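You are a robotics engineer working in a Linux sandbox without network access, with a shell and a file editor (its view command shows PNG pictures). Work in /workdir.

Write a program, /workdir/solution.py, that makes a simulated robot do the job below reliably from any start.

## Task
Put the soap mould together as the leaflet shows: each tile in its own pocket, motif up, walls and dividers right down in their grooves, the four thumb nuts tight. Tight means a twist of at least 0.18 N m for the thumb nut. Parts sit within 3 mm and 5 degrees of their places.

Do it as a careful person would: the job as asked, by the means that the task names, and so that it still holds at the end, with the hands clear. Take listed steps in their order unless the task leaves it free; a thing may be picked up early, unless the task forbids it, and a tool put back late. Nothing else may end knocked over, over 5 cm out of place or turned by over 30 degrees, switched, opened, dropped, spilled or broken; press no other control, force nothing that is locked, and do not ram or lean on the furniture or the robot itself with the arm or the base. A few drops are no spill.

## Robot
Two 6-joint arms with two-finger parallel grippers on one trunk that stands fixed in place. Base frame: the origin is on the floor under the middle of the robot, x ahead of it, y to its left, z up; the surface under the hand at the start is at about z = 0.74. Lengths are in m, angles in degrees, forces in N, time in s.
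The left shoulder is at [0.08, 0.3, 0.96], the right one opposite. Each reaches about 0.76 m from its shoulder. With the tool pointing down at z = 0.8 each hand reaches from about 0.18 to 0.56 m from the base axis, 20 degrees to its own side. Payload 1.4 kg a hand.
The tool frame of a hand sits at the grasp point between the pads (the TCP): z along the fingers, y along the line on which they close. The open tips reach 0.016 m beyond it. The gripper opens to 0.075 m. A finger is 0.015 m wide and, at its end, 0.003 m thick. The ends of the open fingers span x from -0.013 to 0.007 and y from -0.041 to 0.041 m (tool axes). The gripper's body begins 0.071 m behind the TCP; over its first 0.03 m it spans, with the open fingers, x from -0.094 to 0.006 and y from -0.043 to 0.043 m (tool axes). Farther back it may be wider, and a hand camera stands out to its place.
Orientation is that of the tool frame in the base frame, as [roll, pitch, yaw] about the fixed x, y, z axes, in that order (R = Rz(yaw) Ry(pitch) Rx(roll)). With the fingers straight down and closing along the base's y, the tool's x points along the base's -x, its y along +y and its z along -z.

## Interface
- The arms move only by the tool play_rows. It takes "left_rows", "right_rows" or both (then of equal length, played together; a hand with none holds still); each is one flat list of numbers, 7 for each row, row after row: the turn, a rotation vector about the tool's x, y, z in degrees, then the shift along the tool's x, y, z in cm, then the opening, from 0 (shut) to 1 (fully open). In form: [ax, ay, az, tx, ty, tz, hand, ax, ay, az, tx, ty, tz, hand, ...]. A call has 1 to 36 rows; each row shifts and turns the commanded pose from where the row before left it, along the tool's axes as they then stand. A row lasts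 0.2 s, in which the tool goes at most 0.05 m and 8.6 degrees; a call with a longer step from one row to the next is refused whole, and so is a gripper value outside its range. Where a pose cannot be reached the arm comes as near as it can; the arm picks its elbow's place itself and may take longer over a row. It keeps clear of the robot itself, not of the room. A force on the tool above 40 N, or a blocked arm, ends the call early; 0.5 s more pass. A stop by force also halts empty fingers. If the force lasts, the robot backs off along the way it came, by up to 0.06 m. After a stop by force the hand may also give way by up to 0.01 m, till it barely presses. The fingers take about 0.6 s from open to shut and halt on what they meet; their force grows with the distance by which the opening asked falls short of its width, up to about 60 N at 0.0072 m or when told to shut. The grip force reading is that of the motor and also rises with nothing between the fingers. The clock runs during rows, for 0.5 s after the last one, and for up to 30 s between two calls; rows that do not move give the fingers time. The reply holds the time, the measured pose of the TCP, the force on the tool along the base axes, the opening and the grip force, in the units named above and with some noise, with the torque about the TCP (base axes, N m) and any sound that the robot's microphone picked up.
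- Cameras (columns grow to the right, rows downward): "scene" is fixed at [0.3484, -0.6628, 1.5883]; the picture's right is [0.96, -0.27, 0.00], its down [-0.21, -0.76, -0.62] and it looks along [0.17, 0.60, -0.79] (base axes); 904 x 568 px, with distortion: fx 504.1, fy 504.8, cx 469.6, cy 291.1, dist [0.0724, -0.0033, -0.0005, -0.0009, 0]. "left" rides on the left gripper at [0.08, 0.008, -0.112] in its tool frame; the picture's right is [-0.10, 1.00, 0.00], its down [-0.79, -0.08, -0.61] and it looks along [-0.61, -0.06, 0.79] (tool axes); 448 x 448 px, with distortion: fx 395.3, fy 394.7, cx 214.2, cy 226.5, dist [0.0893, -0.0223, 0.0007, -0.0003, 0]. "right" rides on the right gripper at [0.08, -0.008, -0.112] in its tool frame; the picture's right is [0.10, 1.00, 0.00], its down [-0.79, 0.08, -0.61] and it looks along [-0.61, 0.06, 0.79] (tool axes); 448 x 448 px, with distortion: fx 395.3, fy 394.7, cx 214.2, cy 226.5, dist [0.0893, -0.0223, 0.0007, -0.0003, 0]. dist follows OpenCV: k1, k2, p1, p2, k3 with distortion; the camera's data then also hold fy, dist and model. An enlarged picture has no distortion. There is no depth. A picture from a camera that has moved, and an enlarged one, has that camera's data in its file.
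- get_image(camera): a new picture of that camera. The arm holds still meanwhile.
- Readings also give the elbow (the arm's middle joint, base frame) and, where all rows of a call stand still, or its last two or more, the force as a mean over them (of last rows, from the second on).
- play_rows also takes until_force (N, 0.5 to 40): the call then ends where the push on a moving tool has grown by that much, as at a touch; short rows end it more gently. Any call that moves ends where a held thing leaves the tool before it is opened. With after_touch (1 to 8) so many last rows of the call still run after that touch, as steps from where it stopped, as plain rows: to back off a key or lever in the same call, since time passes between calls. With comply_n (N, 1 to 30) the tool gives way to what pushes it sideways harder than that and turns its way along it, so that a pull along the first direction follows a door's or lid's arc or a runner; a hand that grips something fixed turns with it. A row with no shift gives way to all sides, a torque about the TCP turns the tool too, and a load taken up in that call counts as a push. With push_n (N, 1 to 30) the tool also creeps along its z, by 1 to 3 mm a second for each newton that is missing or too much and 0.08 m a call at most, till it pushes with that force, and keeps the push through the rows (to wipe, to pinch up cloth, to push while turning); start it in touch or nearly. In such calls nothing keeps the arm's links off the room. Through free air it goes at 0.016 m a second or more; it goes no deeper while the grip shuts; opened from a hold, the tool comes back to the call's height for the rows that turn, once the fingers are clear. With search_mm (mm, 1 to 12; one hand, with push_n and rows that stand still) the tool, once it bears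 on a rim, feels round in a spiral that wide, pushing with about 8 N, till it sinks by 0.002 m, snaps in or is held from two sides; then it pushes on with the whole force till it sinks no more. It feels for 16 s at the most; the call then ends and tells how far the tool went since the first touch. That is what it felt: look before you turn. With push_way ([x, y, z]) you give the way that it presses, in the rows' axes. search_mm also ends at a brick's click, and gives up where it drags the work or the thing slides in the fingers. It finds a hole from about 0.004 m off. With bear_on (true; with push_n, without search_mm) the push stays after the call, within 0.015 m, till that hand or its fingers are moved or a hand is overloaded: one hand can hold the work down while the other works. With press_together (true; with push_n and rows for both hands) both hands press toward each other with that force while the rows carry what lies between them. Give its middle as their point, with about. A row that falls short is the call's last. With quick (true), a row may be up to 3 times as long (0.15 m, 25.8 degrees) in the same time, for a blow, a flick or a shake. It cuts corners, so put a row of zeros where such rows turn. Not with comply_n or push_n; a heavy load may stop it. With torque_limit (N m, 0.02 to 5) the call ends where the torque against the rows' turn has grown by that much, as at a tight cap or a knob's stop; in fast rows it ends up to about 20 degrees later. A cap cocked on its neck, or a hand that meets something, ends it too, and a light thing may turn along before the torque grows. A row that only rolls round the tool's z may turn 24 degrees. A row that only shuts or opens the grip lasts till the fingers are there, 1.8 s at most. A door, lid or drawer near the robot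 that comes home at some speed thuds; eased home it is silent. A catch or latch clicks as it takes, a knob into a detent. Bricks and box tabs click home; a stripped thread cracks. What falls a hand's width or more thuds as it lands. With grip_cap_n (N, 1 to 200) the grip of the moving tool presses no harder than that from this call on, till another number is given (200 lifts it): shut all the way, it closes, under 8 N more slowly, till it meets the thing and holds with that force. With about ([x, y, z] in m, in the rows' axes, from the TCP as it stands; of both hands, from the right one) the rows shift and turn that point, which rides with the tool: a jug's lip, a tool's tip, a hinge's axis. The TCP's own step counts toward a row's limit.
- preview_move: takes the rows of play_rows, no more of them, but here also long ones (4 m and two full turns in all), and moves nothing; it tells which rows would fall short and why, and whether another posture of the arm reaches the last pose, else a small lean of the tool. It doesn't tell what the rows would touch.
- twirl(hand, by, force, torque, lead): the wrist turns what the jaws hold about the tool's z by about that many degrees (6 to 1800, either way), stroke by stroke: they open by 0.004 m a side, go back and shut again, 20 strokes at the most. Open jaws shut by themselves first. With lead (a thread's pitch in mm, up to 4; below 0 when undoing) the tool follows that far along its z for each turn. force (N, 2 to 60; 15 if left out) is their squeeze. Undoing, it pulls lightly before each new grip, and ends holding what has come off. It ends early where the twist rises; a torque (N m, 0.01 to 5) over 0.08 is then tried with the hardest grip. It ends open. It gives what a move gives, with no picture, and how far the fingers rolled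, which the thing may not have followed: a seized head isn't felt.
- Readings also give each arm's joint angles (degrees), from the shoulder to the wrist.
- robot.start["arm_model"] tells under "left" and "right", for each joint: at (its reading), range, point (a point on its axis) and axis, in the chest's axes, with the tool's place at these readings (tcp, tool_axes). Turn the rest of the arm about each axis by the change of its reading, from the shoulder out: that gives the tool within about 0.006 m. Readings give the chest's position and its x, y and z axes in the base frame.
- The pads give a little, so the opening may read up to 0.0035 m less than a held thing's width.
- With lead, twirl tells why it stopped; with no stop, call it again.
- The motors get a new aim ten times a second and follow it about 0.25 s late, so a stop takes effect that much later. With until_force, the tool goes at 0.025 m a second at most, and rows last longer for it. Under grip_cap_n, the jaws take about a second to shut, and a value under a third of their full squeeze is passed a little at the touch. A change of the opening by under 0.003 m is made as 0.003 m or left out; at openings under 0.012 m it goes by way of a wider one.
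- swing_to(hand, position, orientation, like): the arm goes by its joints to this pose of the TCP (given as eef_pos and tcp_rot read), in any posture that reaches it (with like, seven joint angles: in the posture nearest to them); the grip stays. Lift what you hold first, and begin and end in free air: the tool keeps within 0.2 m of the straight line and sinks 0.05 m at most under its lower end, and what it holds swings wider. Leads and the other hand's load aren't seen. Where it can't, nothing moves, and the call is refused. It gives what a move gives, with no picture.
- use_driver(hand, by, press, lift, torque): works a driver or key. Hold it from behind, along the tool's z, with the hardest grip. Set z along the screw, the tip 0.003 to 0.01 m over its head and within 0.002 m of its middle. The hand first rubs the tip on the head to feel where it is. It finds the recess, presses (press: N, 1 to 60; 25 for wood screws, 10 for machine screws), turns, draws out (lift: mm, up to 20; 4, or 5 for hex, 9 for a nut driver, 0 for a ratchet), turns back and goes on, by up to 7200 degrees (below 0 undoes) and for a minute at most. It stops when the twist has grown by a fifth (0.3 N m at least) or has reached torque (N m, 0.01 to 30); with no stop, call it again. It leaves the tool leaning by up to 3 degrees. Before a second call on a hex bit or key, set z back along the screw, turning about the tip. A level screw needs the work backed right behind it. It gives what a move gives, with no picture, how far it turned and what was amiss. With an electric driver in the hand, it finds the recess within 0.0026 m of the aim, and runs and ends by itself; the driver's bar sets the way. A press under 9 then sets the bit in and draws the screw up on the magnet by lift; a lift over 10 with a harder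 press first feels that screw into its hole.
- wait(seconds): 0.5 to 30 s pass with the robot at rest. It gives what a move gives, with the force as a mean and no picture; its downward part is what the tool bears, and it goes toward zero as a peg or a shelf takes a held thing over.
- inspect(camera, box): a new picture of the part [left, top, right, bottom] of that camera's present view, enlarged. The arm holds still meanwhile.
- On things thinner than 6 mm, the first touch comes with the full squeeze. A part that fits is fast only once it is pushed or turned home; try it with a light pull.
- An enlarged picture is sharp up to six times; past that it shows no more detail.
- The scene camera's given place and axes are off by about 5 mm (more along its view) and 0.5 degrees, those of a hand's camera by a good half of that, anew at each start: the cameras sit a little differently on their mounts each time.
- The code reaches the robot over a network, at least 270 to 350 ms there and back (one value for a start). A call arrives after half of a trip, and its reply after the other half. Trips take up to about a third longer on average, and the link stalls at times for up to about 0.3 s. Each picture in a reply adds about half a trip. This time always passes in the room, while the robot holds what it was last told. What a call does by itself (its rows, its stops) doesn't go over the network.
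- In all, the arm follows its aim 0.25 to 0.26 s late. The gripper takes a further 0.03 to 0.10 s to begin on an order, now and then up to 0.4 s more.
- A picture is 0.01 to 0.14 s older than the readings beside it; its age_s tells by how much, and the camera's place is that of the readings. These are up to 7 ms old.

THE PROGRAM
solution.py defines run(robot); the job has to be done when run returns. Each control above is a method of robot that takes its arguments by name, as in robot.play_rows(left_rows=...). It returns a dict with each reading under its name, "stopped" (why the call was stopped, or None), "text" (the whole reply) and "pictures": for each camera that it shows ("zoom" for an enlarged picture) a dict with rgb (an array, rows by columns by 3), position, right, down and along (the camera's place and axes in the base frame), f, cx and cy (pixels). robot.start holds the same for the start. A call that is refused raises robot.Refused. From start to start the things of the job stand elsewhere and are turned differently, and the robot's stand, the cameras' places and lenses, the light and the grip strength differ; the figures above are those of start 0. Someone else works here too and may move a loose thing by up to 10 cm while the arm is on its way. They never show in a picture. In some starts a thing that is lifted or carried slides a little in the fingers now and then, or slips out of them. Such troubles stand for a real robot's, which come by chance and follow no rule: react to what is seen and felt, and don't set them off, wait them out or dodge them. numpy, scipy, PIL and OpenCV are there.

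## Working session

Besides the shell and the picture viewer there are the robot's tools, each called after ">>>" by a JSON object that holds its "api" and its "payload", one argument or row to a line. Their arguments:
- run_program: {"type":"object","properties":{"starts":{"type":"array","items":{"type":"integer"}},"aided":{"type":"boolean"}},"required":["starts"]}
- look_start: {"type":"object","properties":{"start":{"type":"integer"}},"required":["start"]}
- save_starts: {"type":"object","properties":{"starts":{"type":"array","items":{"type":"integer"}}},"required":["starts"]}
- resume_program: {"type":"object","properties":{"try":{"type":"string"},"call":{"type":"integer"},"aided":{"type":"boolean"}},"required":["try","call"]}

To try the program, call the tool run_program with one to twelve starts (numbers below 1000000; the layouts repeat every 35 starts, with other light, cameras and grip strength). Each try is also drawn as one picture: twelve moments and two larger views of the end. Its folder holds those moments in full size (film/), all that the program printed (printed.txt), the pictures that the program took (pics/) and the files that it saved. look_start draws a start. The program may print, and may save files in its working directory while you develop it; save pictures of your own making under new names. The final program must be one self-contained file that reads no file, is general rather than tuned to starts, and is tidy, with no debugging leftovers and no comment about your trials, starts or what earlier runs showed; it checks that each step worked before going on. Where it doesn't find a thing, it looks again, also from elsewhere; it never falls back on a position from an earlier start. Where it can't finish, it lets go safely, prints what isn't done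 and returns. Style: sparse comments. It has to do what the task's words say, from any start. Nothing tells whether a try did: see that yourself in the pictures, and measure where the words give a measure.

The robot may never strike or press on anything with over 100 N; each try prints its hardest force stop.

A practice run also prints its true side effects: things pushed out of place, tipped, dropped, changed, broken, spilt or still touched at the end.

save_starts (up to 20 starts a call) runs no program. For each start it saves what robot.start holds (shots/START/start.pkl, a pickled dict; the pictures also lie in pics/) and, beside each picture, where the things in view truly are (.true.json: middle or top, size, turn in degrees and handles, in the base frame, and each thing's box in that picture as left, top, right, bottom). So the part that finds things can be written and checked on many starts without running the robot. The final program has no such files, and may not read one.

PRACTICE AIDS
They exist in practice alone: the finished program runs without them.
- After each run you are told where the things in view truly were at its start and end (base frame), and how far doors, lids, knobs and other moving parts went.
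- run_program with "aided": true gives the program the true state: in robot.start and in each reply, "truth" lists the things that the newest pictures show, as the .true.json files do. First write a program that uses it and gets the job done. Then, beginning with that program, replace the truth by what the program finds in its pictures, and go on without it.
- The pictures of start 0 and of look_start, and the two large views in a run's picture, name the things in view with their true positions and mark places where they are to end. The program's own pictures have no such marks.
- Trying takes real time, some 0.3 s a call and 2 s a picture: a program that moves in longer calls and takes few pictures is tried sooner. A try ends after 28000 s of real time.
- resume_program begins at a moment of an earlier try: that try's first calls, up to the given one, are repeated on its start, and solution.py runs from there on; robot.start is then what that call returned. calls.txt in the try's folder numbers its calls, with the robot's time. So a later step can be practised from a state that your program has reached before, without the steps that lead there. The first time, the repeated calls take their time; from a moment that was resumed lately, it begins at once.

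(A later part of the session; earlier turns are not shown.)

View /workdir/pics/s.png

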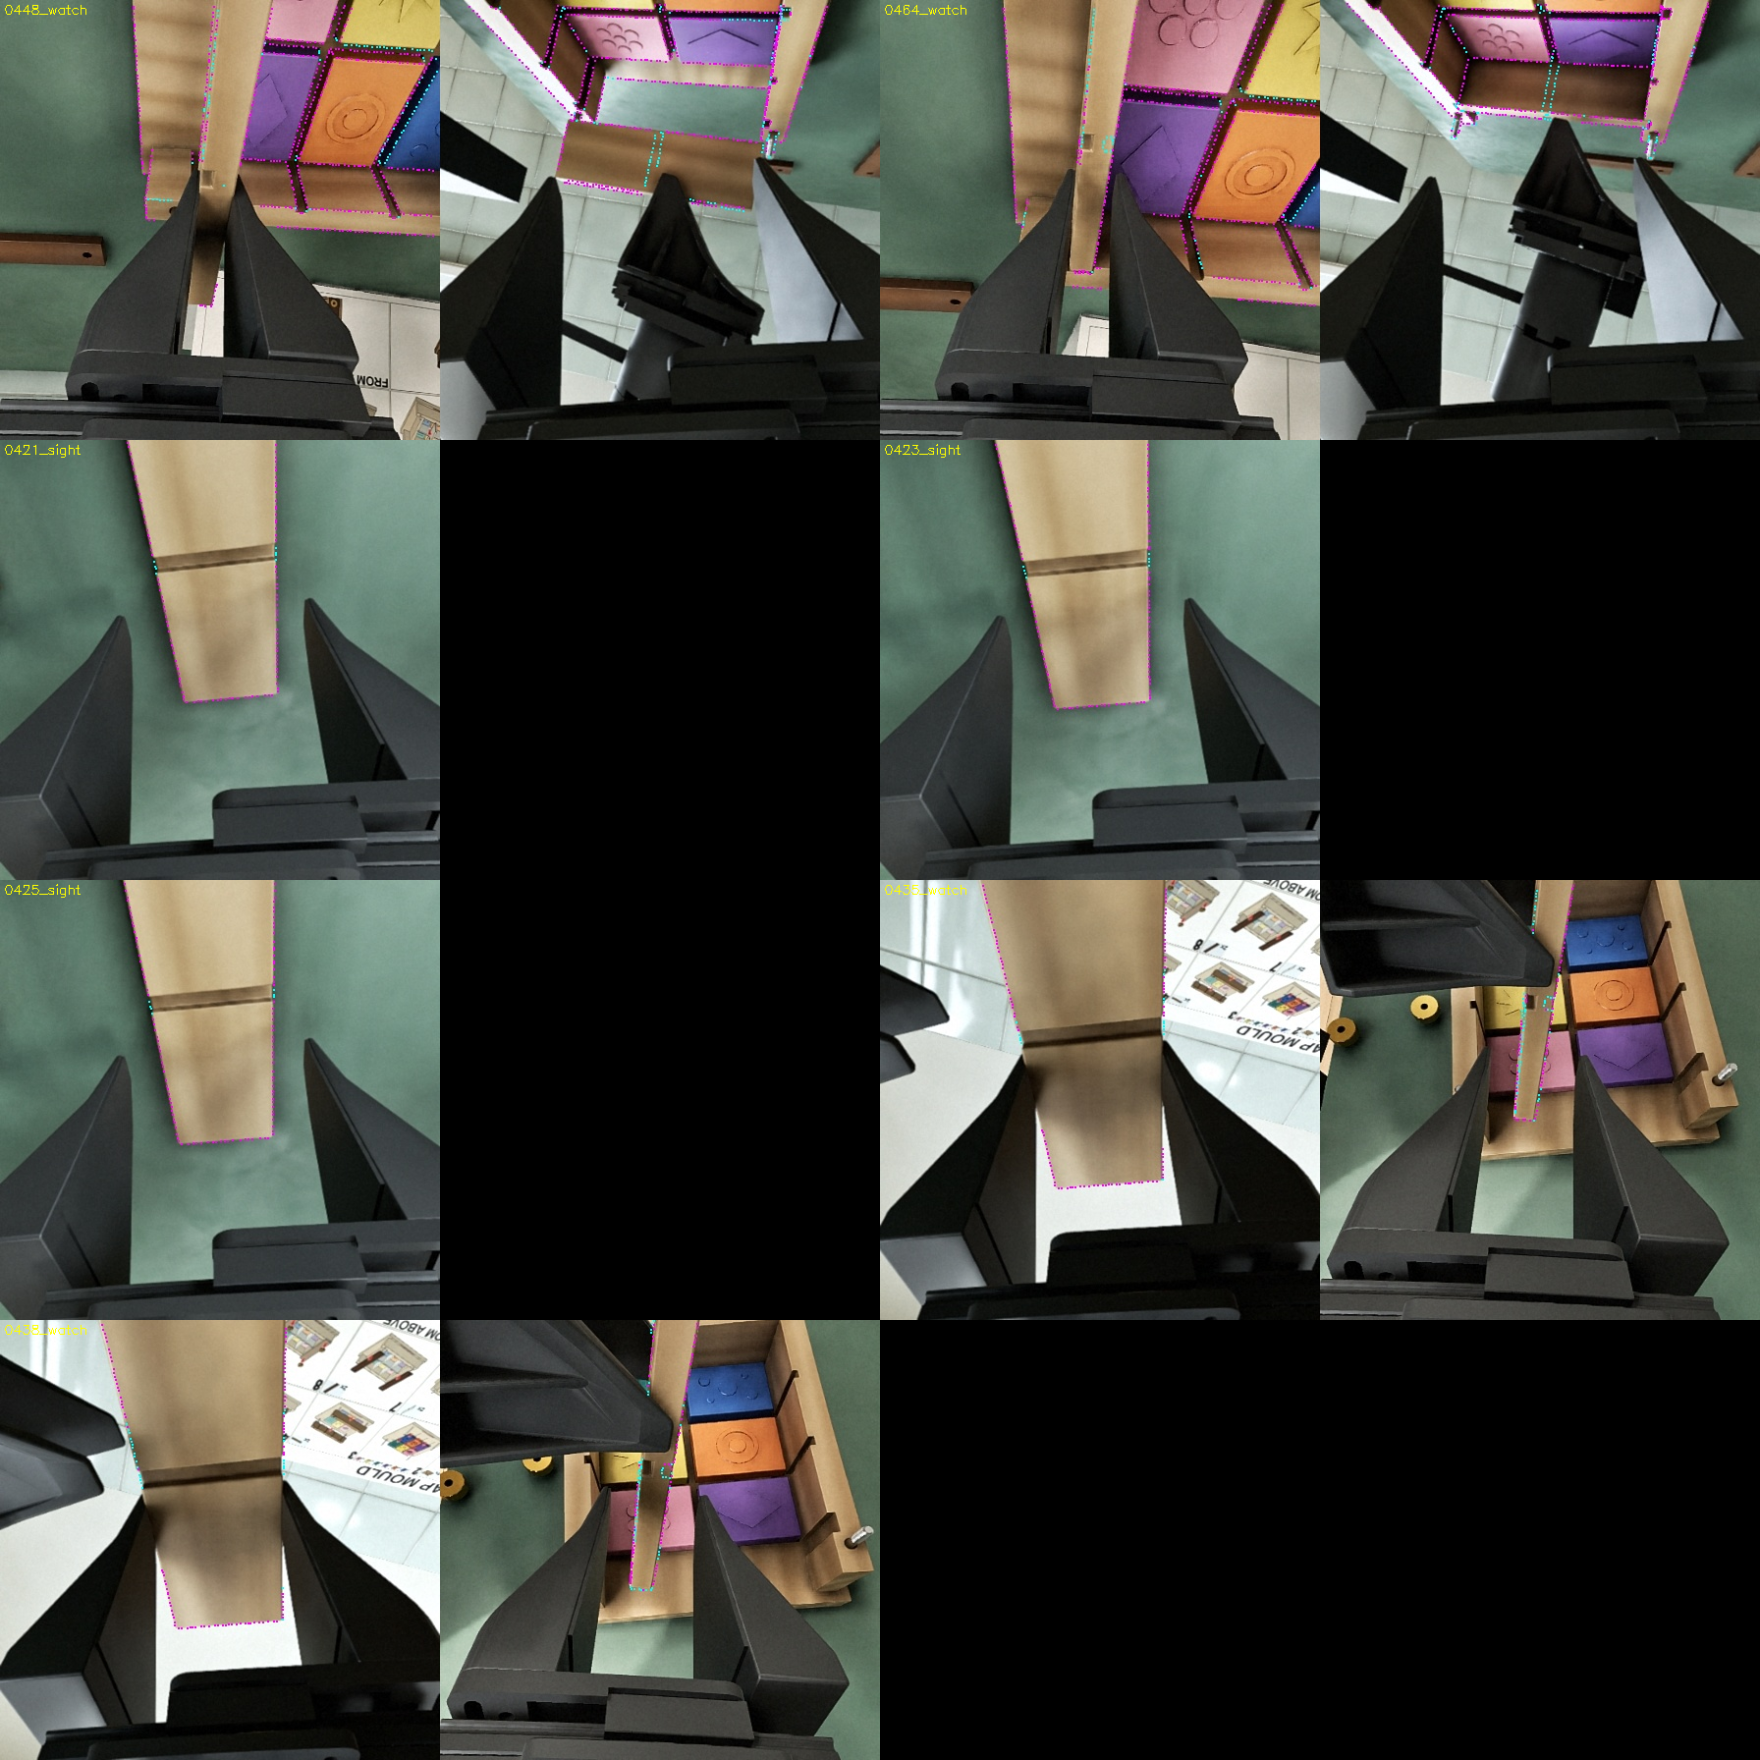

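```bash
cd /workdir && cat src/50_find.py
```

```text
# ---------------------------------------------------------------- finding things anywhere on the table

# Logarithms of red and of blue over green.
WOOD, DARK_WOOD, WHITE = [(0.11, -0.22)], [(0.32, -0.3)], [(0, -0.02)]
COLOURS = {'base': WOOD, 'long wall': WOOD, 'end wall': WOOD, 'long divider': WHITE, 'cross divider': WHITE,
           'bar': DARK_WOOD, 'rack': DARK_WOOD, 'nut': [(0.24, -0.76)], 'stripe': [(0.75, 0)],
           'tile': [(0.21, 0.07), (0.2, 0.39), (-0.34, 0.25), (-0.74, 0.02), (0.03, -0.45), (0.37, -0.53)]}
SLOT_PLAY = spread((3, 0.7, 0), (3, 0, 0))
HUES = {'pink': -15, 'orange': 29, 'yellow': 56, 'teal': 179, 'blue': 208, 'purple': 265}


def likeness(rgb, kind):
    """How well pixels match the colour of a kind of thing, paler or deeper as the light may make it."""
    tone, palest, match = np.log(rgb + np.float32(8)), np.interp(rgb.max(-1), (200, 255), (0.75, 0.45)), 0
    chroma = tone[..., ::2] - tone[..., 1:2]
    for wanted in np.array(COLOURS[kind], np.float32):
        depth = np.clip(chroma @ wanted / (wanted @ wanted), palest, 1.5)
        miss = ((chroma - depth[..., None] * wanted) ** 2).sum(-1) / (0.2 if kind == 'nut' else 0.1) ** 2
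        match = np.maximum(match, 1 / (1 + miss) ** 2)
    return np.where(rgb.min(-1) > 225, np.maximum(match, 0.4), match) * (rgb.max(-1) > 35)


def brass(view):
    """The middles of the patches that have the nuts' colour."""
    _, _, stats, middles = cv2.connectedComponentsWithStats((likeness(cv2.blur(view.rgb, (3, 3)), 'nut') > 0.3) * view.free)
    return middles[1:][stats[1:, 4] > 20]


class Face:
    """The outline of a part's face and points inside it, in the frame at its middle."""

    def __init__(self, kind, a, b):
        if kind == 'nut':
            self.outline = np.array([(a / 2 * np.cos(k), b / 2 * np.sin(k)) for k in np.arange(21) * np.pi / 10])
        else:
            ring = rectangle(a, b)
            self.outline = np.vstack([np.linspace(p, q, int(np.hypot(*np.subtract(p, q)) ** 0.5 * 30) + 2)[:-1]
                                      for p, q in zip(ring, ring[1:] + ring[:1])] + ring[:1])
        self.kind, self.inner = kind, self.outline[::2] * (0.94 if kind == 'base' else 0.65)

    def rate(self, view, frames, blur=2.0):
        """How much of the outline and colour the picture shows at each of these frames, and the share of it that is in view."""
        placed = lambda points: points @ np.swapaxes(frames[:, :3, :2], 1, 2) + frames[:, None, :3, 3]
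        edge, share = view.trace(placed(self.outline), blur)
        uv = view.project(placed(self.inner))
        seen = view.inside(uv)
        colour = (likeness(view.rgb[view.nearest(uv)], self.kind) * seen).sum(1) / np.maximum(seen.sum(1), 1)
        return np.array([edge * colour, share]) * (((view.camera.world - frames)[:, :3, 3] * frames[:, :3, 2]).sum(1) > 0)


class Rest(Face):
    """A way in which a part can lie level, by the turn that takes it there and its height over the table."""

    def __init__(self, kind, angles=(0, 0, 0), height=0.0):
        R, size = turn(np.array(angles) * DEG), SHAPES[kind].size
        self.size = abs(R) @ size
        self.top = TABLE + height + self.size[2]
        self.T = pose(R, -UP * self.size[2] / 2 - R[:, 2] * size[2] / 2)
        super().__init__(kind, *self.size[:2])

    def guesses(self, view):
        """Frames of the top face that would explain something in the picture."""
        if self.kind == 'nut':
            spots = (view.on_plane(brass(view), self.top - 0.002)[:, None] + grid(*[(-0.004, 0.004)] * 2, step=0.002)).reshape(-1, 2) @ (1, 1j)
            ways = 1 + 0 * spots
        else:
            ends = view.on_plane(np.vstack([view.lines, view.lines[:, ::-1]]), self.top) @ (1, 1j)
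            length, rows = abs(ends[:, 1] - ends[:, 0]), []
            for (a, b), across in ((self.size[:2], 1), (self.size[1::-1], 1j)):
                k = (length > 0.2 * a) & (length < a + 0.008) & (a > 0.03)
                along = (ends[k, 1] - ends[k, 0]) / length[k]
                rows += [(ends[k, 0] + along * complex(a, side * b) / 2, along * across) for side in (1, -1)]
            spots, ways = np.concatenate(rows, 1)
        k = (spots.real > 0.17) & (np.hypot(spots.real - 0.06, abs(spots.imag) - 0.3) < 0.88)
        level = lambda z, height: np.c_[z.real, z.imag, height + 0 * z.real]
        return frames_of(level(ways[k], 0), level(1j * ways[k], 0), level(spots[k], self.top))


def frames_of(x, y, origins):
    frames = np.tile(np.eye(4), (len(x), 1, 1))
    frames[:, :3] = np.stack([x, y, np.cross(x, y), origins], -1)
    return frames


def likeliest(found, count):
    """The best of these rated poses that are not much alike; at most three along one line."""
    best, ends = [], np.array([(0.07, 0, 0.02, 1), (-0.07, 0, 0.02, 1)]).T
    for value, T in found:
        if value < 0.08 or len(best) == count:
            break
        offsets = [(inverse(other) @ T @ ends)[:3] - UP[:, None] * 0.02 for other in best]
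        in_line = [abs(off[0].mean()) for off in offsets if abs(off[1:]).max() < 0.008 and abs(off[0].mean()) < 0.1]
        if len(in_line) < 3 and min(in_line, default=1) > 0.008:
            best.append(T)
    return best


def rating(views, face, frames, blur=2.0):
    value, share = sum((face.rate(view, frames, blur) for view in views), np.zeros((2, len(frames))))
    return value / (share + 0.7)


def candidates(views, rests, count):
    """The likeliest poses of a thing that lies level."""
    found = []
    for rest in rests:
        frames = [np.zeros((0, 4, 4))]
        for view in views:
            guesses = rest.guesses(view)
            value, share = rest.rate(view, guesses)
            frames.append(guesses[np.argsort(-value / (share + 0.3))[:60]])
        frames = np.vstack(frames)
        found += zip(rating(views, rest, frames), frames @ rest.T)
    return likeliest(sorted(found, key=lambda option: -option[0]), count)


def room_at(points, things):
    return np.min([box_distance(apply(inverse(t.world), points), t.shape.boxes) for t in [DECK, *things]], 0)


def edges_in_space(views, kind, known):
    """The ends of straight edges that border on a kind's colour in two views and belong to nothing known; the clearest first."""
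    fans, edges, longest = [], [np.zeros((0, 2, 3))], SHAPES[kind].size[0]
    for view in views:
        middle, way = view.lines.mean(1), view.lines[:, 1] - view.lines[:, 0]
        beside = view.nearest(np.array([middle + side * unit(way)[:, ::-1] * (3, -3) for side in (1, -1)]))
        lines = view.lines[(likeness(view.rgb[beside], kind).max(0) > 0.25) & (np.hypot(*way.T) > 0.3 * longest * view.f[0] / 0.5)]
        fans.append((view.camera.world[:3, 3], view.rays(lines)))
    for (eye, rays), (other_eye, other_rays) in itertools.permutations(fans, 2):
        normals = np.cross(other_rays[:, 0], other_rays[:, 1])
        ends = eye + rays[:, None] * (normals @ (other_eye - eye) / (rays @ normals.T + 1e-12)).swapaxes(1, 2)[..., None]
        sides = (np.cross(other_rays, (ends.mean(2) - other_eye)[:, :, None]) * normals[:, None]).sum(-1)
        length = np.linalg.norm(ends[:, :, 1] - ends[:, :, 0], axis=-1)
        good = (sides[..., 0] > 0) & (sides[..., 1] < 0) & (length > 0.3 * longest) & (length < longest + 0.008)
        edges.append(ends[good & (abs(ends[..., 2] - TABLE - 0.065) < 0.068).all(-1)])
    edges = np.vstack(edges)
    chains = np.linspace(edges[:, 0], edges[:, 1], 9, axis=1)
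    value, share = np.sum([view.trace(chains, 2.0) for view in views], 0)
    order = np.argsort(-value / (share + 0.7) * np.linalg.norm(edges[:, 1] - edges[:, 0], axis=1) ** 0.5)
    order = order[np.sort(np.unique(np.round(edges[order].reshape(-1, 6) / 0.006), axis=0, return_index=True)[1])][:1500]
    return edges[order[room_at(chains[order, ::4].reshape(-1, 3), known).reshape(-1, 3).max(1) > 0.003]]


def tilted_candidates(views, kind, known, count):
    """The likeliest poses of a part that may lean on other things, found by swinging its broad face about each edge."""
    size, rolls, found = SHAPES[kind].size, np.arange(0, 360, 6) * DEG, []
    wide = 1 + int(size[2] > size[1])
    face, into = Face(kind, size[0], size[wide]), shift(z=-size[3 - wide] / 2) @ pose(turn((np.pi / 2 * (wide - 1), 0, 0))) @ shift(z=-size[2] / 2)
    for ends in edges_in_space(views, kind, known)[:60]:
        along = unit(ends[1] - ends[0])
        level = unit(np.cross(UP, along))
        across = np.outer(np.cos(rolls), level) + np.outer(np.sin(rolls), np.cross(along, level))
        frames = np.vstack([frames_of(along + 0 * across, side * across, middle + across * size[wide] / 2) for side in (1, -1)
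                            for middle in (ends[0] + along * size[0] / 2, ends[1] - along * size[0] / 2)])
        frames = frames[(frames[:, 2, 2] > -0.2) & (frames[:, 2, 3] > TABLE)]
        found += sorted(zip(rating(views, face, frames, 4.0), frames @ into), key=lambda option: -option[0])[:4]
    found.sort(key=lambda option: -option[0])
    poses = likeliest((option for option in found if not any(overlap(Thing(kind, option[1]), t, 0.3) for t in known)), count)
    return [T if T[2, 2] > 0 else flipped(Thing(kind, T), 0) for T in poses]


def brass_spots(views, known, count):
    """Poses on the table or on other things at which the views show most of the nuts' colour."""
    spots = np.vstack([np.c_[view.on_plane(middles, z + 0.011), np.full(len(middles), z)]
                       for view in views for middles in [brass(view)] for z in TABLE + np.arange(0, 0.085, 0.004)])
    spots = spots[((spots[:, 2] == TABLE) | (room_at(spots - UP * 0.003, known) < 0)) & (room_at(spots + UP * 0.01, known) > 0.006)]
    ball, best = np.vstack([np.eye(3), -np.eye(3)]) * 0.005 + UP * 0.011, []
    for value, spot in sorted(((shade(views, spot + ball, 'nut', known), spot) for spot in spots), key=lambda option: -option[0]):
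        if value > 0.2 and len(best) < count and all(gap(T, shift(*spot))[0] > 0.02 for T in best):
            best.append(shift(*spot))
    return best


def sliding(thing, mm, degrees):
    """A prior for a thing that may have slid and turned; one that lies on others may also have tilted."""
    loose = 0.0 if lay_flat(thing) else 0.6
    s = spread((mm, mm, loose * mm), (loose * degrees, loose * degrees, degrees))
    return (np.kron(np.eye(2), thing.world[:3, :3].T) * s)[:, s > 0]


def grounded(thing):
    F = stance(thing)[0]
    return F[2, 3] < TABLE + 0.003 and F[2, 2] > 0.997


def lay_flat(thing):
    """Puts a thing that is all but on the table right on it, and tells whether it is."""
    F = stance(thing)[0]
    if grounded(thing):
        thing.T = flat(*F[:2, 3], TABLE, yaw_of(F)) @ inverse(F) @ thing.T
    return grounded(thing)


def inner_points(thing):
    middle = thing.shape.hull[0].mean(1)
    return apply(thing.world, middle + (PART_POINTS[thing.kind][:, :3] - middle) * np.maximum(1 - 0.008 / thing.shape.size, 0))


def overlap(a, b, share=0.06):
    return gap(a.world, b.world)[0] < 0.3 and (box_distance(apply(inverse(b.world), inner_points(a)), b.shape.boxes) < 0.001).mean() > share


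def possible(thing, others):
    """Whether a thing could lie like that: on the table or on another, but neither in it nor right over its like."""
    if any(overlap(thing, t) or t.kind == thing.kind and abs(planar(t.world)[0] - planar(thing.world)[0]) < 0.015 for t in others):
        return False
    return grounded(thing) or clearance(raised(thing.world, -0.005), PART_POINTS[thing.kind], others, table=False) < 0


def surface(thing):
    """A ring of points on whichever face is uppermost."""
    W, size, k = thing.world, thing.shape.size, np.arange(24) * np.pi / 12
    if thing.kind == 'nut' and not upright(thing):
        return apply(W, NUT_HEAD + 0.007 * np.c_[np.cos(k), np.sin(k), 0 * k])
    axis = abs(W[2, :3]).argmax()
    ring = np.roll(np.c_[np.full(24, 0.5 * np.sign(W[2, axis])), 0.35 * np.cos(k), 0.35 * np.sin(k)], axis, 1)
    return apply(W, ring * size + UP * size[2] / 2) + UP * 0.0005


def showing(view, points, things):
    uv = view.project(points)
    return uv[view.inside(uv) & in_sight(view.camera.world[:3, 3], points, [*things, *view.screens])]


def colours_at(views, points, things):
    pixels = [view.rgb[view.nearest(showing(view, points, things))] for view in views]
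    return np.vstack([np.zeros((0, 3))] + pixels)


def shade(views, points, kind, things=()):
    """How well the points match a kind's colour where the views show them."""
    return np.r_[0, likeness(colours_at(views, points, things), kind)].mean()


def tint(views, tile, things):
    """The votes of a tile's pixels for each of the hues. The sides count too, since glare may wash out the top."""
    half, rgb = tile.shape.size / 2, [np.zeros((0, 3))]
    for axis, side in itertools.product(range(3), (1, -1)):
        face = grid(*[(side * (h + 0.0005),) * 2 if a == axis else (0.005 - h, h - 0.005) for a, h in enumerate(half)], step=0.007)
        face = apply(tile.world, face + UP * half[2])
        facing = [view for view in views if unit(view.camera.world[:3, 3] - face[0]) @ tile.world[:3, axis] * side > 0.25]
        rgb.append(colours_at(facing, face, things))
    rgb = np.vstack(rgb)
    chroma = rgb @ np.exp(2j * np.pi / 3 * np.arange(3))
    weight = abs(chroma) * np.where(rgb.max(1) < 245, 1, 0.03) * (1 - likeness(rgb, 'base'))
    return weight @ np.exp(-0.5 * (wrap(np.angle(chroma)[:, None] - np.radians(list(HUES.values()))) / (14 * DEG)) ** 2)


def best_views(views, thing, count=4):
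    points = surface(thing)
    worth = [len(showing(v, points, [])) * v.f[0] / np.linalg.norm(v.camera.world[:3, 3] - points.mean(0)) for v in views]
    return [views[i] for i in np.argsort(worth)[::-1][:count] if worth[i] > 0]


def coloured(views, thing, others):
    """Whether the views show a thing's colour on it; only by that does a tile differ from an empty pocket."""
    own, wood = (shade(best_views(views, thing), surface(thing), kind, others) for kind in (thing.kind, 'base'))
    return own > 0.25 and (thing.kind != 'tile' or grounded(thing) or own > wood + 0.1)


def examine(views, thing, prior, others, riders=(), closely=True):
    """Fits a thing to the views that show it best, each of which may be a little off, and tells how well they bear it out."""
    views = best_views(views, thing)
    cameras = {view.camera: view.doubt for view in views}
    play = {t: SLOT_PLAY for t in riders if closely and thing.kind == 'rack'}
    fit = Fit(views, [thing, *riders], {thing: prior, **cameras, **play}, others, spacing=4)
    fit.search([thing, *cameras] if len(views) == 1 else [thing], count=800)
    for node in [*cameras, *play] if closely else ():
        fit.search([node], count=300)
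    support, points = fit.refine((4.0, 3.0, 2.0, 1.5)).support()
    for camera in cameras:
        camera.T = fit.start[camera]
    return support * points / (points + 3)


def shift_along(views, thing, others):
    """Moves a long part along itself to where its ends and notches match best."""
    start, steps, scores = thing.T, np.arange(-5, 5)[:, None], {}
    for middle in np.arange(-100, 101, 10) if thing.shape.size[0] > 0.15 > thing.shape.size[1] else ():
        thing.T = start @ shift(middle * MM)
        edges = [Edges(view, [thing], others, 4) for view in views]
        values = sum(e.locate({thing: np.eye(6, 1) * MM}).score(steps, 2.0) for e in edges if len(e.owner)) + 0 * steps[:, 0]
        scores.update(zip(middle + steps[:, 0], values))
    best = max(scores, key=lambda d: scores[d] * (1.08 if abs(d) < 5 else 1), default=0)
    thing.T = start @ shift(best * MM * (abs(best) >= 5))
    return abs(best) >= 5


def flipped(thing, axis):
    return thing.T @ about(UP * thing.shape.size[2] / 2, np.eye(3)[axis] * np.pi)


def orient(views, thing, prior, others, axis):
    """Like examine, but also tries the thing the other way round."""
    options = []
    for T in (thing.T, flipped(thing, axis)):
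        thing.T = T
        value = examine(views, thing, prior, others)
        stripe = apply(thing.world, grid((-0.04, 0.04), (-0.098, -0.096), (0.0201, 0.0201), step=0.004))
        options.append((value + (shade(views, stripe, 'stripe', others) if thing.kind == 'base' else 0), value, thing.T))
    _, value, thing.T = max(options, key=lambda option: option[0])
    return value


def tumble(views, nut, others, closely=False):
    """Like examine, but tries a nut in all the ways in which it can lie."""
    F, options = stance(nut)[0], []
    for incline, yaw in [(0, 0), (180, 0), *itertools.product((48, 90), range(0, 360, 30))]:
        nut.T = F @ flat(0, 0, 0, yaw * DEG) @ nut_rest(incline * DEG)
        options.append((examine(views, nut, sliding(nut, 2.5, 8 if incline % 180 else 1), others, closely=closely), nut.T))
    value, nut.T = max(options, key=lambda option: option[0])
    return value


def find_base(views, base, riders, known):
    """Moves the base to its likeliest place, and tells how well the views bear that out."""
    before, poses, options = base.T, candidates(views, [Rest('base')], 6), []
    if riders:
        walls = candidates(views, [Rest('long wall', height=PLATE * MM)], 4)
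        poses += [before] + [T @ shift(y=side * STUDS[0][1] * MM, z=-PLATE * MM) for T in walls for side in (1, -1)]
    for T in poses:
        base.T = T @ flat(0, 0, 0, np.pi * (T[:3, 0] @ before[:3, 0] < 0))
        options.append((examine(views, base, on_table(3, 2), known, riders, False), base.T))
    value, base.T = max(options, key=lambda option: option[0], default=(0, before))
    if riders:
        return examine(views, base, on_table(1.5, 1), known, riders)
    return orient(views, base, on_table(1.5, 1), known, 2) if value > 0.4 else 0


def find_rack(views, rack, dividers, known, missing):
    """Finds the rack with these dividers in it, of which so many may be missing; gives what it found."""
    def trial(T, order, slots, closely):
        rack.T = T
        riders = [Thing(t.kind, shift(y=y, z=0.006), parent=rack) for t, y in zip(order, slots)]
        return examine(views, rack, on_table((6, 2), 1.5), known, riders, closely), rack.T, slots, zip(order, riders)

    top, edges = Rest('rack'), [Rest(kind, height=0.006) for kind in ('cross divider', 'long divider')]
    places = [shift(y=y, z=0.006) for y in RACK_SLOTS]
    poses = candidates(views, [top], 12) + [T @ inverse(place) for T in candidates(views, edges, 40) for place in places]
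    poses = np.array([T for T in poses if not any(overlap(Thing('rack', T), t) for t in [DECK, *known])]).reshape(-1, 4, 4)
    worth = rating(views, top, poses @ inverse(top.T)) * (3 - len(dividers) / 2)
    worth += sum(rating(views, edges[0], poses @ place @ inverse(edges[0].T)) for place in places) * bool(dividers)
    poses = likeliest(sorted(zip(worth, poses), key=lambda option: -option[0]), 14)
    fillings = [slots for count in range(len(dividers) + 1)[-1 - missing:] for slots in itertools.combinations(RACK_SLOTS, count)]
    options = [trial(T, dividers, slots, False) for T in poses for slots in fillings]
    if not options:
        return []
    _, T, slots, _ = max(options, key=lambda option: option[0])
    orders = {tuple(t.kind for t in order): order for order in itertools.permutations(dividers, len(slots))}
    value, rack.T, _, riders = max((trial(T, order, slots, True) for order in orders.values()), key=lambda option: option[0])
    found, riders = [rack] if value > 0.65 - 0.07 * missing else [], dict(riders)
    for divider, rider in riders.items() if found else ():
        if not missing:
            divider.T = rider.world
        if not missing or find_at(views, divider, rider.world, SLOT_PLAY, known + [rack] + [t for t in riders.values() if t is not rider]):
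            found.append(divider)
    return found


def find_at(views, part, T, prior, known):
    """Moves a part to about this pose if the views show it there, and tells whether they do."""
    trial = Thing(part.kind, T)
    value = examine(views, trial, prior, known)
    found = bool(value > 0.64 and coloured(views, trial, known) and possible(trial, known))
    part.T = trial.T if found else part.T
    return found


def detect(views, wanted, known, fallen=False):
    """Moves the wanted things to where the views show them, and gives those that they do show."""
    found, before = [], {t: t.T for t in wanted}
    for kind in dict.fromkeys(t.kind for t in wanted):
        group, options, rolled = [t for t in wanted if t.kind == kind], [], fallen and kind == 'nut'
        if rolled:
            poses = brass_spots(views, known + found, len(group) + 2)
        else:
            poses = candidates(views, [Rest(kind, (angle, 0, 0)) for angle in (0, 90)[:1 + fallen]], len(group) * (3 + 2 * fallen) + 3)
            poses += tilted_candidates(views, kind, known + found, 3 * len(group) + 3) if fallen else []
        for T in poses:
            trial = Thing(kind, T)
            if rolled or not any(overlap(trial, t, 0.3) for t in known + found):
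                prior = sliding(trial, 3 + fallen, 2 + fallen)
                value = tumble(views, trial, known + found) if rolled else examine(views, trial, prior, known + found, closely=False)
                if coloured(views, trial, known + found):
                    options.append((value + 0.05 * grounded(trial), trial))
        for value, trial in sorted(options, key=lambda option: -option[0]):
            if value > 0.5 - 0.08 * rolled and group and possible(trial, known + found):
                found.append(min(group, key=lambda t: gap(t.T, trial.T)[0]))
                group.remove(found[-1])
                found[-1].T = trial.T
    for thing in list(found):
        others, prior = [t for t in known + found if t is not thing], sliding(thing, 1.5, 1)
        shift_along(best_views(views, thing), thing, others)
        axis = 2 if 'wall' in thing.kind else 0 if fallen and 'divider' in thing.kind else None
        value = examine(views, thing, prior, others) if axis is None else orient(views, thing, prior, others, axis)
        lay_flat(thing)
        if value < (0.56 - 0.08 * fallen if thing.kind == 'nut' else 0.66) or not possible(thing, others):
            found.remove(thing)
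            thing.T = before[thing]
        elif 'wall' in thing.kind and not upright(thing) and thing.T[:3, 0] @ before[thing][:3, 0] < 0:
            thing.T = flipped(thing, 1)
    return found
```

```bash
cd /workdir; sed -n 1,330p src/40_plan.py
```

```text
# ---------------------------------------------------------------- planning

def grid(*ranges, step):
    axes = [np.linspace(a, b, int(np.ceil((b - a) / step)) + 1) for a, b in ranges]
    return np.array(list(itertools.product(*axes)))


def hull_points(box, step, margin):
    points = grid(*box, step=step)
    points = points[(abs(points[:, :, None] - np.array(box)) < 1e-9).any((1, 2))]
    return np.c_[points, np.full(len(points), margin)]


def gripper_points():
    """Points on a finger and on the rest of the hand, each with the room that it needs."""
    finger = []
    for z in np.r_[15.5:0:-3, -2:-61:-5.5] * MM:
        back, front, thick = (np.interp(-z, -FINGER[:, 0], FINGER[:, i]) for i in (1, 2, 3))
        room = np.interp(z, (-0.04, 0, 0.012), (0.003, 0.001, 0.0005))
        finger += [(x, y, z, room) for x, y in grid((back, front), (0, thick), step=0.0065) if y in (0, thick) or x in (back, front)]
    body = [hull_points([(-0.095, 0.006), (-0.048, 0.048), (-0.1, -0.06)], 0.014, 0.008),
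            hull_points([(0.073, 0.097), (-0.02, 0.02), (-0.133, -0.109)], 0.013, 0.008),
            [(x, 0, -0.132, 0.012) for x in (0.0, 0.02, 0.04, 0.06)],
            [(-0.044, 0, z, 0.045) for z in (-0.12, -0.15, -0.18, -0.21)]]
    return np.array(finger), np.vstack(body)


FINGER_POINTS, BODY_POINTS = gripper_points()
OUTER_POINTS = BODY_POINTS[(abs(BODY_POINTS[:, 1]) > 0.047) | (BODY_POINTS[:, 0] > 0.09) | (BODY_POINTS[:, 3] > 0.01)].astype(np.float32)
PART_POINTS = {kind: hull_points(s.hull[0], 0.007 if kind != 'base' else 0.02, 0) for kind, s in SHAPES.items() if s.size.any()}
LIMB_POINTS = {kind: np.vstack([hull_points(box, 0.035, 0)[:, :3] for box in SHAPES[kind].boxes])
               for kind in ('upper arm', 'forearm', 'wrist', 'hand', 'finger')}


def hand_points(opening, held=None):
    finger = FINGER_POINTS + (0, opening / 2, 0, 0)
    clouds = [finger, finger * (1, -1, 1, 1), BODY_POINTS]
    if held:
        clouds.append(np.c_[apply(held.T, PART_POINTS[held.kind][:, :3]), PART_POINTS[held.kind][:, 3]])
    return np.vstack(clouds)


def box_distance(points, boxes):
    d = np.maximum(boxes[:, :, 0] - points[:, None], points[:, None] - boxes[:, :, 1])
    return (np.linalg.norm(np.maximum(d, 0), axis=2) + np.minimum(d.max(2), 0)).min(1)


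def clearance(T, cloud, things, enough=0.012, table=True):
    """The least room to spare between the points of a cloud at this pose and the things, and the table and the robot's deck."""
    points, need = apply(T, cloud[:, :3]), cloud[:, 3]
    least = min(enough, (points[:, 2] - need).min() - TABLE) if table else enough
    low, high = (points - need[:, None]).min(0), (points + need[:, None]).max(0)
    for thing in [DECK] * table + things:
        W, hull = thing.world, thing.shape.hull
        middle, half = apply(W, hull[0].mean(1)), abs(W[:3, :3]) @ np.ptp(hull[0], axis=1) / 2
        if np.maximum(low - middle - half, middle - half - high).max() < least:
            local = (points - W[:3, 3]) @ W[:3, :3]
            near = box_distance(local, hull) - need < least
            if near.any():
                least = min(least, (box_distance(local[near], thing.shape.boxes) - need[near]).min())
    return least


def apart(some, others):
    """The least room between the limbs of two arms."""
    return min(box_distance(apply(inverse(b.world) @ a.world, LIMB_POINTS[a.kind]), b.shape.boxes).min() for a in some for b in others)


def in_sight(eye, points, things):
    hidden = [blocked(apply(inverse(t.world), eye), apply(inverse(t.world), points), t.shape.boxes) for t in [DECK, *things]]
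    return ~np.any(hidden, 0)


def viewpoints(arm, target, distances, slopes=(25, 85), count=3000):
    """Postures from which the hand's camera sees the target over the fingers, with the directions that it looks in."""
    azimuth, slope, roll = RNG.uniform((-np.pi, slopes[0] * DEG, -np.pi), (np.pi, slopes[1] * DEG, np.pi), (count, 3)).T
    ways = np.c_[np.cos(azimuth) * np.cos(slope), np.sin(azimuth) * np.cos(slope), -np.sin(slope)]
    level = unit(np.cross(ways, UP))
    right = level * np.cos(roll)[:, None] + np.cross(ways, level) * np.sin(roll)[:, None]
    C = np.tile(np.eye(4), (count, 1, 1))
    C[:, :3] = np.stack([right, np.cross(ways, right), ways, target - ways * RNG.uniform(*distances, (count, 1))], -1)
    poses = C @ pose(turn((-0.2, 0, 0))) @ inverse(arm.camera.T)
    postures = arm.solve(poses)
    good = (arm.ease(postures) > 4 * DEG) & (poses[:, 0, 3] > 0.22) & (poses[:, 2, 2] < -0.3)
    return postures[good], ways[good]


def overlooks(arm, targets, distances):
    """Postures for looking at any of the targets from well above everything."""
    postures = viewpoints(arm, RNG.choice(targets, 12000), distances, (40, 88), 12000)[0]
    poses = arm.truly(postures)
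    extremes = poses @ np.array([(0, 0, 0.016, 1), (0.1, 0, -0.11, 1), (-0.096, 0, -0.047, 1), (-0.044, 0, -0.2, 1)]).T
    x, y, z = np.moveaxis(extremes[:, :3], 1, 0)
    return postures[(z.min(1) > TABLE + 0.135) & (x.max(1) < 0.64) & (abs(y * arm.side - 0.21).max(1) < 0.38) & (poses[:, 0, 3] > 0.24)]


CELLS = grid((0.2, 0.9), (-0.66, 0.66), (TABLE + 0.01,) * 2, step=0.03)
CELLS = CELLS[np.hypot(CELLS[:, 0] - 0.06, abs(CELLS[:, 1]) - 0.3) < 0.85]


def coverage(cameras):
    """How well each hand camera's pose sees each cell of the table."""
    rows = []
    for C in cameras:
        x, y, z = apply(inverse(C), CELLS).T
        inside = (abs(x) < 0.5 * z) & (y > -0.52 * z) & (y < z * np.where(abs(x) < 0.2 * z, 0.3, -0.12))
        sight = C[:3, 3] - CELLS
        rows.append(np.minimum(0.4 * sight[:, 2] / (sight ** 2).sum(1), 1) * inside * in_sight(C[:3, 3], CELLS, []))
    return np.array(rows).reshape(-1, len(CELLS))


def lifted(arm, q, height, aside=0j):
    """A posture with the tool at least that high and that far aside, leaning outwards as far as the reach asks for."""
    T = arm.truly(q)
    if T[2, 3] >= height and not aside:
        return q
    T[:3, 3] += aside.real, aside.imag, max(height - T[2, 3], 0)
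    across = np.cross(unit((T[:3, 3] - arm.foot) * (1, 1, 0)), UP)
    leans = np.r_[0:60:3, -3:-30:-3] * DEG
    postures = arm.solve([about(T[:3, 3], across * lean) @ T for lean in leans])
    return postures[(np.minimum(arm.ease(postures), min(arm.ease(q), 3 * DEG)) - 0.02 * abs(leans)).argmax()]


def lookout(arm, T, opening, things):
    """A free pose near this one that the arm reaches, and from which the robot's deck does not hide what is under the hand."""
    spot, out = np.r_[T[0, 3] - 0.03, T[1, 3], TABLE], unit((T[:3, 3] - arm.foot) * (1, 1, 0))
    leans = [np.array([0, a, 0]) for a in range(0, 31, 5)] + [np.cross(out, UP) * a for a in (2, 4, 7, 10)]
    poses = np.array([raised(about(T[:3, 3], lean * DEG) @ T, rise) for rise in (0, 0.025, 0.05) for lean in sorted(leans, key=np.linalg.norm)])
    room = lambda pose_: clearance(pose_, hand_points(opening), things, 0.008)
    for pose_, ease in zip(poses, arm.ease(arm.solve(poses))):
        if ease > 0 and in_sight((pose_ @ arm.camera.T)[:3, 3], spot[None], [])[0] and min(map(room, line(T, pose_, 0.02))) > room(T) - 0.002:
            return pose_
    return T


def low_road(arm, goal, things, outline):
    """Postures that take a nut, which rolls far if it falls, just over the table and away from its edges to where it has to rise."""
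    cloud, poses = hand_points(arm.opening, arm.held), arm.truly(np.linspace(arm.q, goal, 9))
    start = raised(poses[0], TABLE + SKIM - apply(poses[0], cloud[:, :3])[:, 2].min())
    climb, whole = max(poses[-1, 2, 3] - start[2, 3], 0), np.unwrap([yaw_of(T @ inverse(start)) for T in poses])[-1]
    if gap(start, poses[0])[0] > 0.015 or (poses[-1] @ inverse(start))[2, 2] < 0.95:
        return []
    first, last, count = planar(start)[0], planar(poses[-1])[0], 1500
    scatter = lambda *radii: RNG.uniform(*radii, count) * np.exp(2j * np.pi * RNG.random(count))
    foot = last + ((first - last) * RNG.random(count) ** 2 + scatter(0.05, 0.22)) * (climb > 0.02)
    spots = np.c_[np.full(count, first), (first + foot) / 2 + scatter(0, 0.2), foot, foot, np.full(count, last)]
    yaws = whole * np.c_[np.zeros(count), np.sort(np.minimum(RNG.uniform(0, 1.5, (count, 2)), 1))[:, (0, 1, 1)], np.ones(count)]
    spots[0, :4], yaws[0, :4] = first, 0
    exposure = 0.1 + np.exp((outline.real.min() - spots.real) / 0.1)
    lengths = abs(np.diff(spots)) + 0.1 * abs(np.diff(yaws)) + (0, 0, climb, 0)
    risk = (lengths * (exposure[:, 1:] + exposure[:, :-1])) @ (2 * SKIM + climb * np.array([0, 0, 0.5, 1]))
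    room = clearance(start, cloud, things)
    free = lambda poses: all(clearance(T, cloud, things) > min(SKIM, room + 0.25 * gap(T, start)[0]) - 0.002 for T in poses)
    for i in itertools.takewhile(bool, np.argsort(risk)):
        bends = [flat(spot.real, spot.imag, 0, yaw) @ shift(-first.real, -first.imag) @ start for spot, yaw in zip(spots[i, 1:3], yaws[i, 1:3])]
        if free(bends):
            way = line(start, bends[0], 0.015, 8 * DEG) + line(*bends, 0.015, 8 * DEG)
            postures = arm.solve(way)
            if arm.ease(postures).min() > 0 and abs(np.diff(postures, axis=0, prepend=[arm.q])).max() < 20 * DEG and free(RNG.permutation(way)):
                return list(postures)
    return []


def route(arm, start, goal, things):
    """Postures that lead to the goal over everything; what is carried stays low, if need be by a detour."""
    cloud, ends = hand_points(max(arm.asked, arm.opening), arm.held), arm.truly(np.array([start, goal]))
    if gap(*ends)[0] < 0.015 and abs(goal - start).max() < 10 * DEG:
        return [goal]
    rooms, best = [clearance(T, cloud, things) for T in ends], (np.inf, [goal])
    detours = np.r_[0, np.outer((0.05, 0.1), np.exp(1j * np.pi / 4 * np.arange(8))).ravel()[:16 * bool(arm.held)]]
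    for height, aside in itertools.product((0.05, 0.065, 0.08, 0.1, 0.125, 0.15, 0.18, 0.21, 0.25), detours):
        cost = least = height + 0.25 * abs(aside)
        if least < best[0]:
            up, down = (lifted(arm, q, TABLE + height) for q in (start, goal))
            middle = lifted(arm, (up + down) / 2, 0, aside)
            x, y = arm.truly(middle)[:2, 3]
            if aside and (arm.ease(middle) < 0 or not 0.24 < x < 0.6 or abs(y) > 0.52):
                continue
            way = [start, up, middle, down, goal]
            fine = [np.linspace(a, b, int(abs(b - a) @ (0.5, 0.5, 0.4, 0.3, 0.3, 0.2) / 0.012) + 2) for a, b in zip(way, way[1:])]
            for T in RNG.permutation(arm.truly(np.vstack(fine))):
                wanted = min(0.015, *(room + 0.25 * gap(T, end)[0] - 0.002 for room, end in zip(rooms, ends)))
                cost = max(cost, least + (20 if arm.held else 80) * (wanted - clearance(T, cloud, things, 0.015)))
                if cost > best[0]:
                    break
            else:
                best = cost, [q for q, last in zip(way[1:], way) if abs(q - last).max() > 1e-6]
    return best[1]


# ---------------------------------------------------------------- taking parts and giving them to their places

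# For each kind: the fingertips' height over its underside, their places along it, and how far the tool may lean across it.
GRIPS = {'tile': (7, (0, 8, 16), 0), 'long wall': (29, (0, 14, 45, 60), 24), 'end wall': (31, (0, 15, 30), 20),
         'long divider': (33, (0, 14, 45), 4), 'cross divider': (33, (18, 32, 45), 4), 'bar': (2, (0, 15, 30, 50), 0),
         'nut': (3.2, (0,), 0)}
# How far a part travels straight down into its place.
ENTRY = {'tile': 0.0054, 'long wall': 0.071, 'end wall': 0.05, 'long divider': 0.05, 'cross divider': 0.05, 'bar': 0.021,
         'nut': 0.0046}
HOVER, SKIM = 0.03, 0.011
TIPS = corners([(-0.005, 0.0065), (-0.0024, 0.0024), (0.0155, 0.0155)])


def tip_pose(yaw, tilt, point, depth=0.0):
    """The tool's pose with the fingers, that far up from their tips, over a point and their lowest corner at its height."""
    T = downward(yaw, tilt)
    T[:3, 3] = np.array(point) - np.r_[apply(T, TIPS.mean(0) - UP * depth)[:2], apply(T, TIPS)[:, 2].min()]
    return T


def nut_rest(incline):
    """A nut's pose over the origin when its axis leans by this angle."""
    T = pose(turn((incline, 0, 0)))
    return inverse(stance(Thing('nut', T))[0]) @ T


def stance(thing):
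    """The frame under the middle of a thing as it lies, and its size in that frame."""
    W, size = thing.world, thing.shape.size
    if thing.kind == 'nut':
        heights = W[2, 3] + W[2, 2] * NUT_RIMS[:, 1] + np.outer((-1, 1), NUT_RIMS[:, 0]) * np.hypot(*W[2, :2])
        return flat(*apply(W, NUT_HEAD)[:2], heights.min(), yaw_of(W)), np.r_[size[:2], np.ptp(heights)]
    up = 1 if abs(W[2, 1]) > abs(W[2, 2]) * (2.1 if 'divider' in thing.kind else 1) else 2
    z = W[:3, up] * np.sign(W[2, up])
    return pose(np.c_[W[:3, 0], np.cross(z, W[:3, 0]), z], apply(W, UP * size[2] / 2) - z * size[up] / 2), size[[0, 3 - up, up]]


def upright(thing):
    return thing.world[2, 2] > (0.43 if 'divider' in thing.kind else 0.71)


def propped(thing):
    """Whether a plate stands on its edge and leans on something."""
    return thing.parent is None and not grounded(thing) and stance(thing)[1][2] > 0.03


@functools.lru_cache(maxsize=None)
def grasps_of(kind, height, fallen):
    """Poses of the tool in the frame under a part, and how bad each is."""
    ends = np.arange(SHAPES[kind].size[0] / 2 / MM - 5, GRIPS[kind][1][-1] + 5, -12)[:3 * (fallen and kind != 'nut')]
    places = sorted({side * place for place in (*GRIPS[kind][1], *ends) for side in (1, -1)})
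    yaws, tilts = (0, 180), range(-25, 46, 5)
    if kind == 'nut':
        yaws, tilts = (range(0, 360, 30), range(-40, 46, 5)) if fallen else (range(0, 360, 20), range(-15, 36, 10))
    options = list(itertools.product(yaws, tilts, places))
    depth, scale = 0.006 * (kind == 'nut'), 8 if kind == 'tile' else 25
    poses = [tip_pose(yaw * DEG, tilt * DEG, (place * MM, 0, height * MM), depth) for yaw, tilt, place in options]
    return np.array(poses), np.array([((tilt - 5) / 20) ** 2 + (place / scale) ** 2 for _, tilt, place in options])


def off_deck(poses, margin):
    """Whether the hand stays that far from the front of the robot's deck at these poses."""
    front, top = apply(DECK.world, DECK.shape.boxes[0, :, 1])[::2]
    good = np.ones(poses.shape[:-2], bool)
    near = poses[..., 0, 3] < front + 0.24
    x, z = np.moveaxis(poses[near][:, ::2, :3].astype(np.float32) @ OUTER_POINTS[:, :3].T + poses[near][:, ::2, 3:], 1, 0)
    good[near] = (np.maximum(x - front, z - top) - OUTER_POINTS[:, 3]).min(1, initial=1) > margin
    return good


def strain(arm, poses, rise, slack=0.0):
    """How awkward it is for the arm to be at these poses and that much above them."""
    q = arm.solve(np.array([poses, raised(poses, rise)]))
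    ease = arm.ease(q).min(0)
    good = (ease > -slack) & off_deck(poses, -0.1 * slack) & off_deck(arm.forward(q[0]), -0.004 - 0.1 * slack)
    stretch = np.maximum(STRAIGHTEST + 14 * DEG - q[..., 2].min(0), 0) / (4.5 * DEG)
    return np.where(good, (np.maximum(20 * DEG - ease, 0) / (10 * DEG)) ** 2 + stretch ** 2 + ((q[0, ..., 4] - np.pi / 2) / 0.9) ** 2, np.inf)


def whim(part, count=None):
    """Random costs that vary the ways to handle a part after several attempts."""
    return RNG.random(count) * np.clip(part.handled - 2, 0, 4)


def leaning(W, grasps, lean):
    """Grasps turned about a part's length, round a point near the fingertips."""
    turned = pose(turn((lean, 0, 0))) @ grasps
    turned[..., 3] += (grasps - turned) @ (0, 0, 0.007, 1)
    return W @ turned


class Plan:
    def __init__(self, arm, part, attitude, grasp, lean, width, opening, goal, least, cost):
        self.arm, self.part, self.attitude, self.grasp, self.lean = arm, part, attitude, grasp, lean
        self.width, self.opening, self.goal, self.least, self.cost = width, opening, goal, least, cost

    def pick(self):
        return leaning(self.part.world, self.grasp, self.lean)


def plans(arm, part, things, goals=None, entry=0.0, at=None, offered=False):
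    """Ways to take a part, where it lies or as it is offered upright, and to put it at one of the goals; the likeliest first."""
    lying = Thing(part.kind, np.eye(4) if offered else part.world if at is None else at)
    F, (_, width, height) = stance(lying)
    tips, _, most = GRIPS[part.kind]
    if not upright(lying):
        tips, most = np.interp(height / MM, *(((15, 20), (1.2, 5)) if part.kind == 'nut' else ((5, 18, 50), (1, 6, 33)))), 0
    leans, easy_lean, widening = np.arange(-most, most + 1, 4) * DEG if not offered else np.zeros(1), 7 * DEG, 0.02
    righting = not offered and at is None and propped(part)
    if righting:
        tips, leans, easy_lean, widening = 26, np.linspace(0, np.arctan2(-F[2, 1], F[2, 2]), 6), 25 * DEG, 0.028
    grasps, cost = grasps_of(part.kind, round(tips, 1), not upright(lying) or lying.world[2, 2] < 0.98)
    grasps = inverse(lying.world) @ F @ grasps
    widths = np.where((abs(grasps[:, 2, 1]) > 0.5) & (part.kind == 'nut'), part.shape.size[2], width)
    cost = np.where(abs(grasps[:, 2, 1] * grasps[:, :2, 1].T).max(0) > 0.15, np.inf, cost + whim(part, len(cost)))
    others = [t for t in things if t is not part]
    poses = np.array([leaning(lying.world, grasps, lean) for lean in leans])
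    total = (cost + (leans[:, None] / easy_lean) ** 2 + (0 if offered else strain(arm, poses, HOVER)))[None]
    if goals is not None and total.min() < np.inf:
        ends = np.array(goals)[:, None] @ grasps
        fair, further = (abs(ends[..., 2, 1]) < 0.15) & (ends[..., 2, 2] < -0.66), np.full(ends.shape[:2], np.inf)
        further[fair] = strain(arm, ends[fair], entry + 0.008)
        total = total + further[:, None]

    @functools.lru_cache(maxsize=None)
    def take(l, g):
        options = []
        for spare in np.array([0.018, 0.011, 0.006]) if not offered else ():
            opening = min(widths[g] + spare + widening * abs(leans[l]), WIDEST)
            cloud = hand_points(opening)
            if clearance(poses[l, g], hand_points(opening + 0.02), [lying], table=False) < 0.001:
                break
            if clearance(poses[l, g], cloud, []) > 0:
                end = about(F[:3, 3], F[:3, 0] * leans[l]) @ lying.world @ grasps[g]
                stages = [poses[l, g]] + (line(poses[l, g], end, 0.007) if righting else [])
                options.append((min(*(clearance(T, cloud, others, table=False) for T in stages), spare / 2 - 0.0005), opening))
                if options[-1][0] > 0.005:
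                    break
        return (1, min(widths[g] + 0.022, WIDEST)) if offered else max(options, default=(-1, 0))
```

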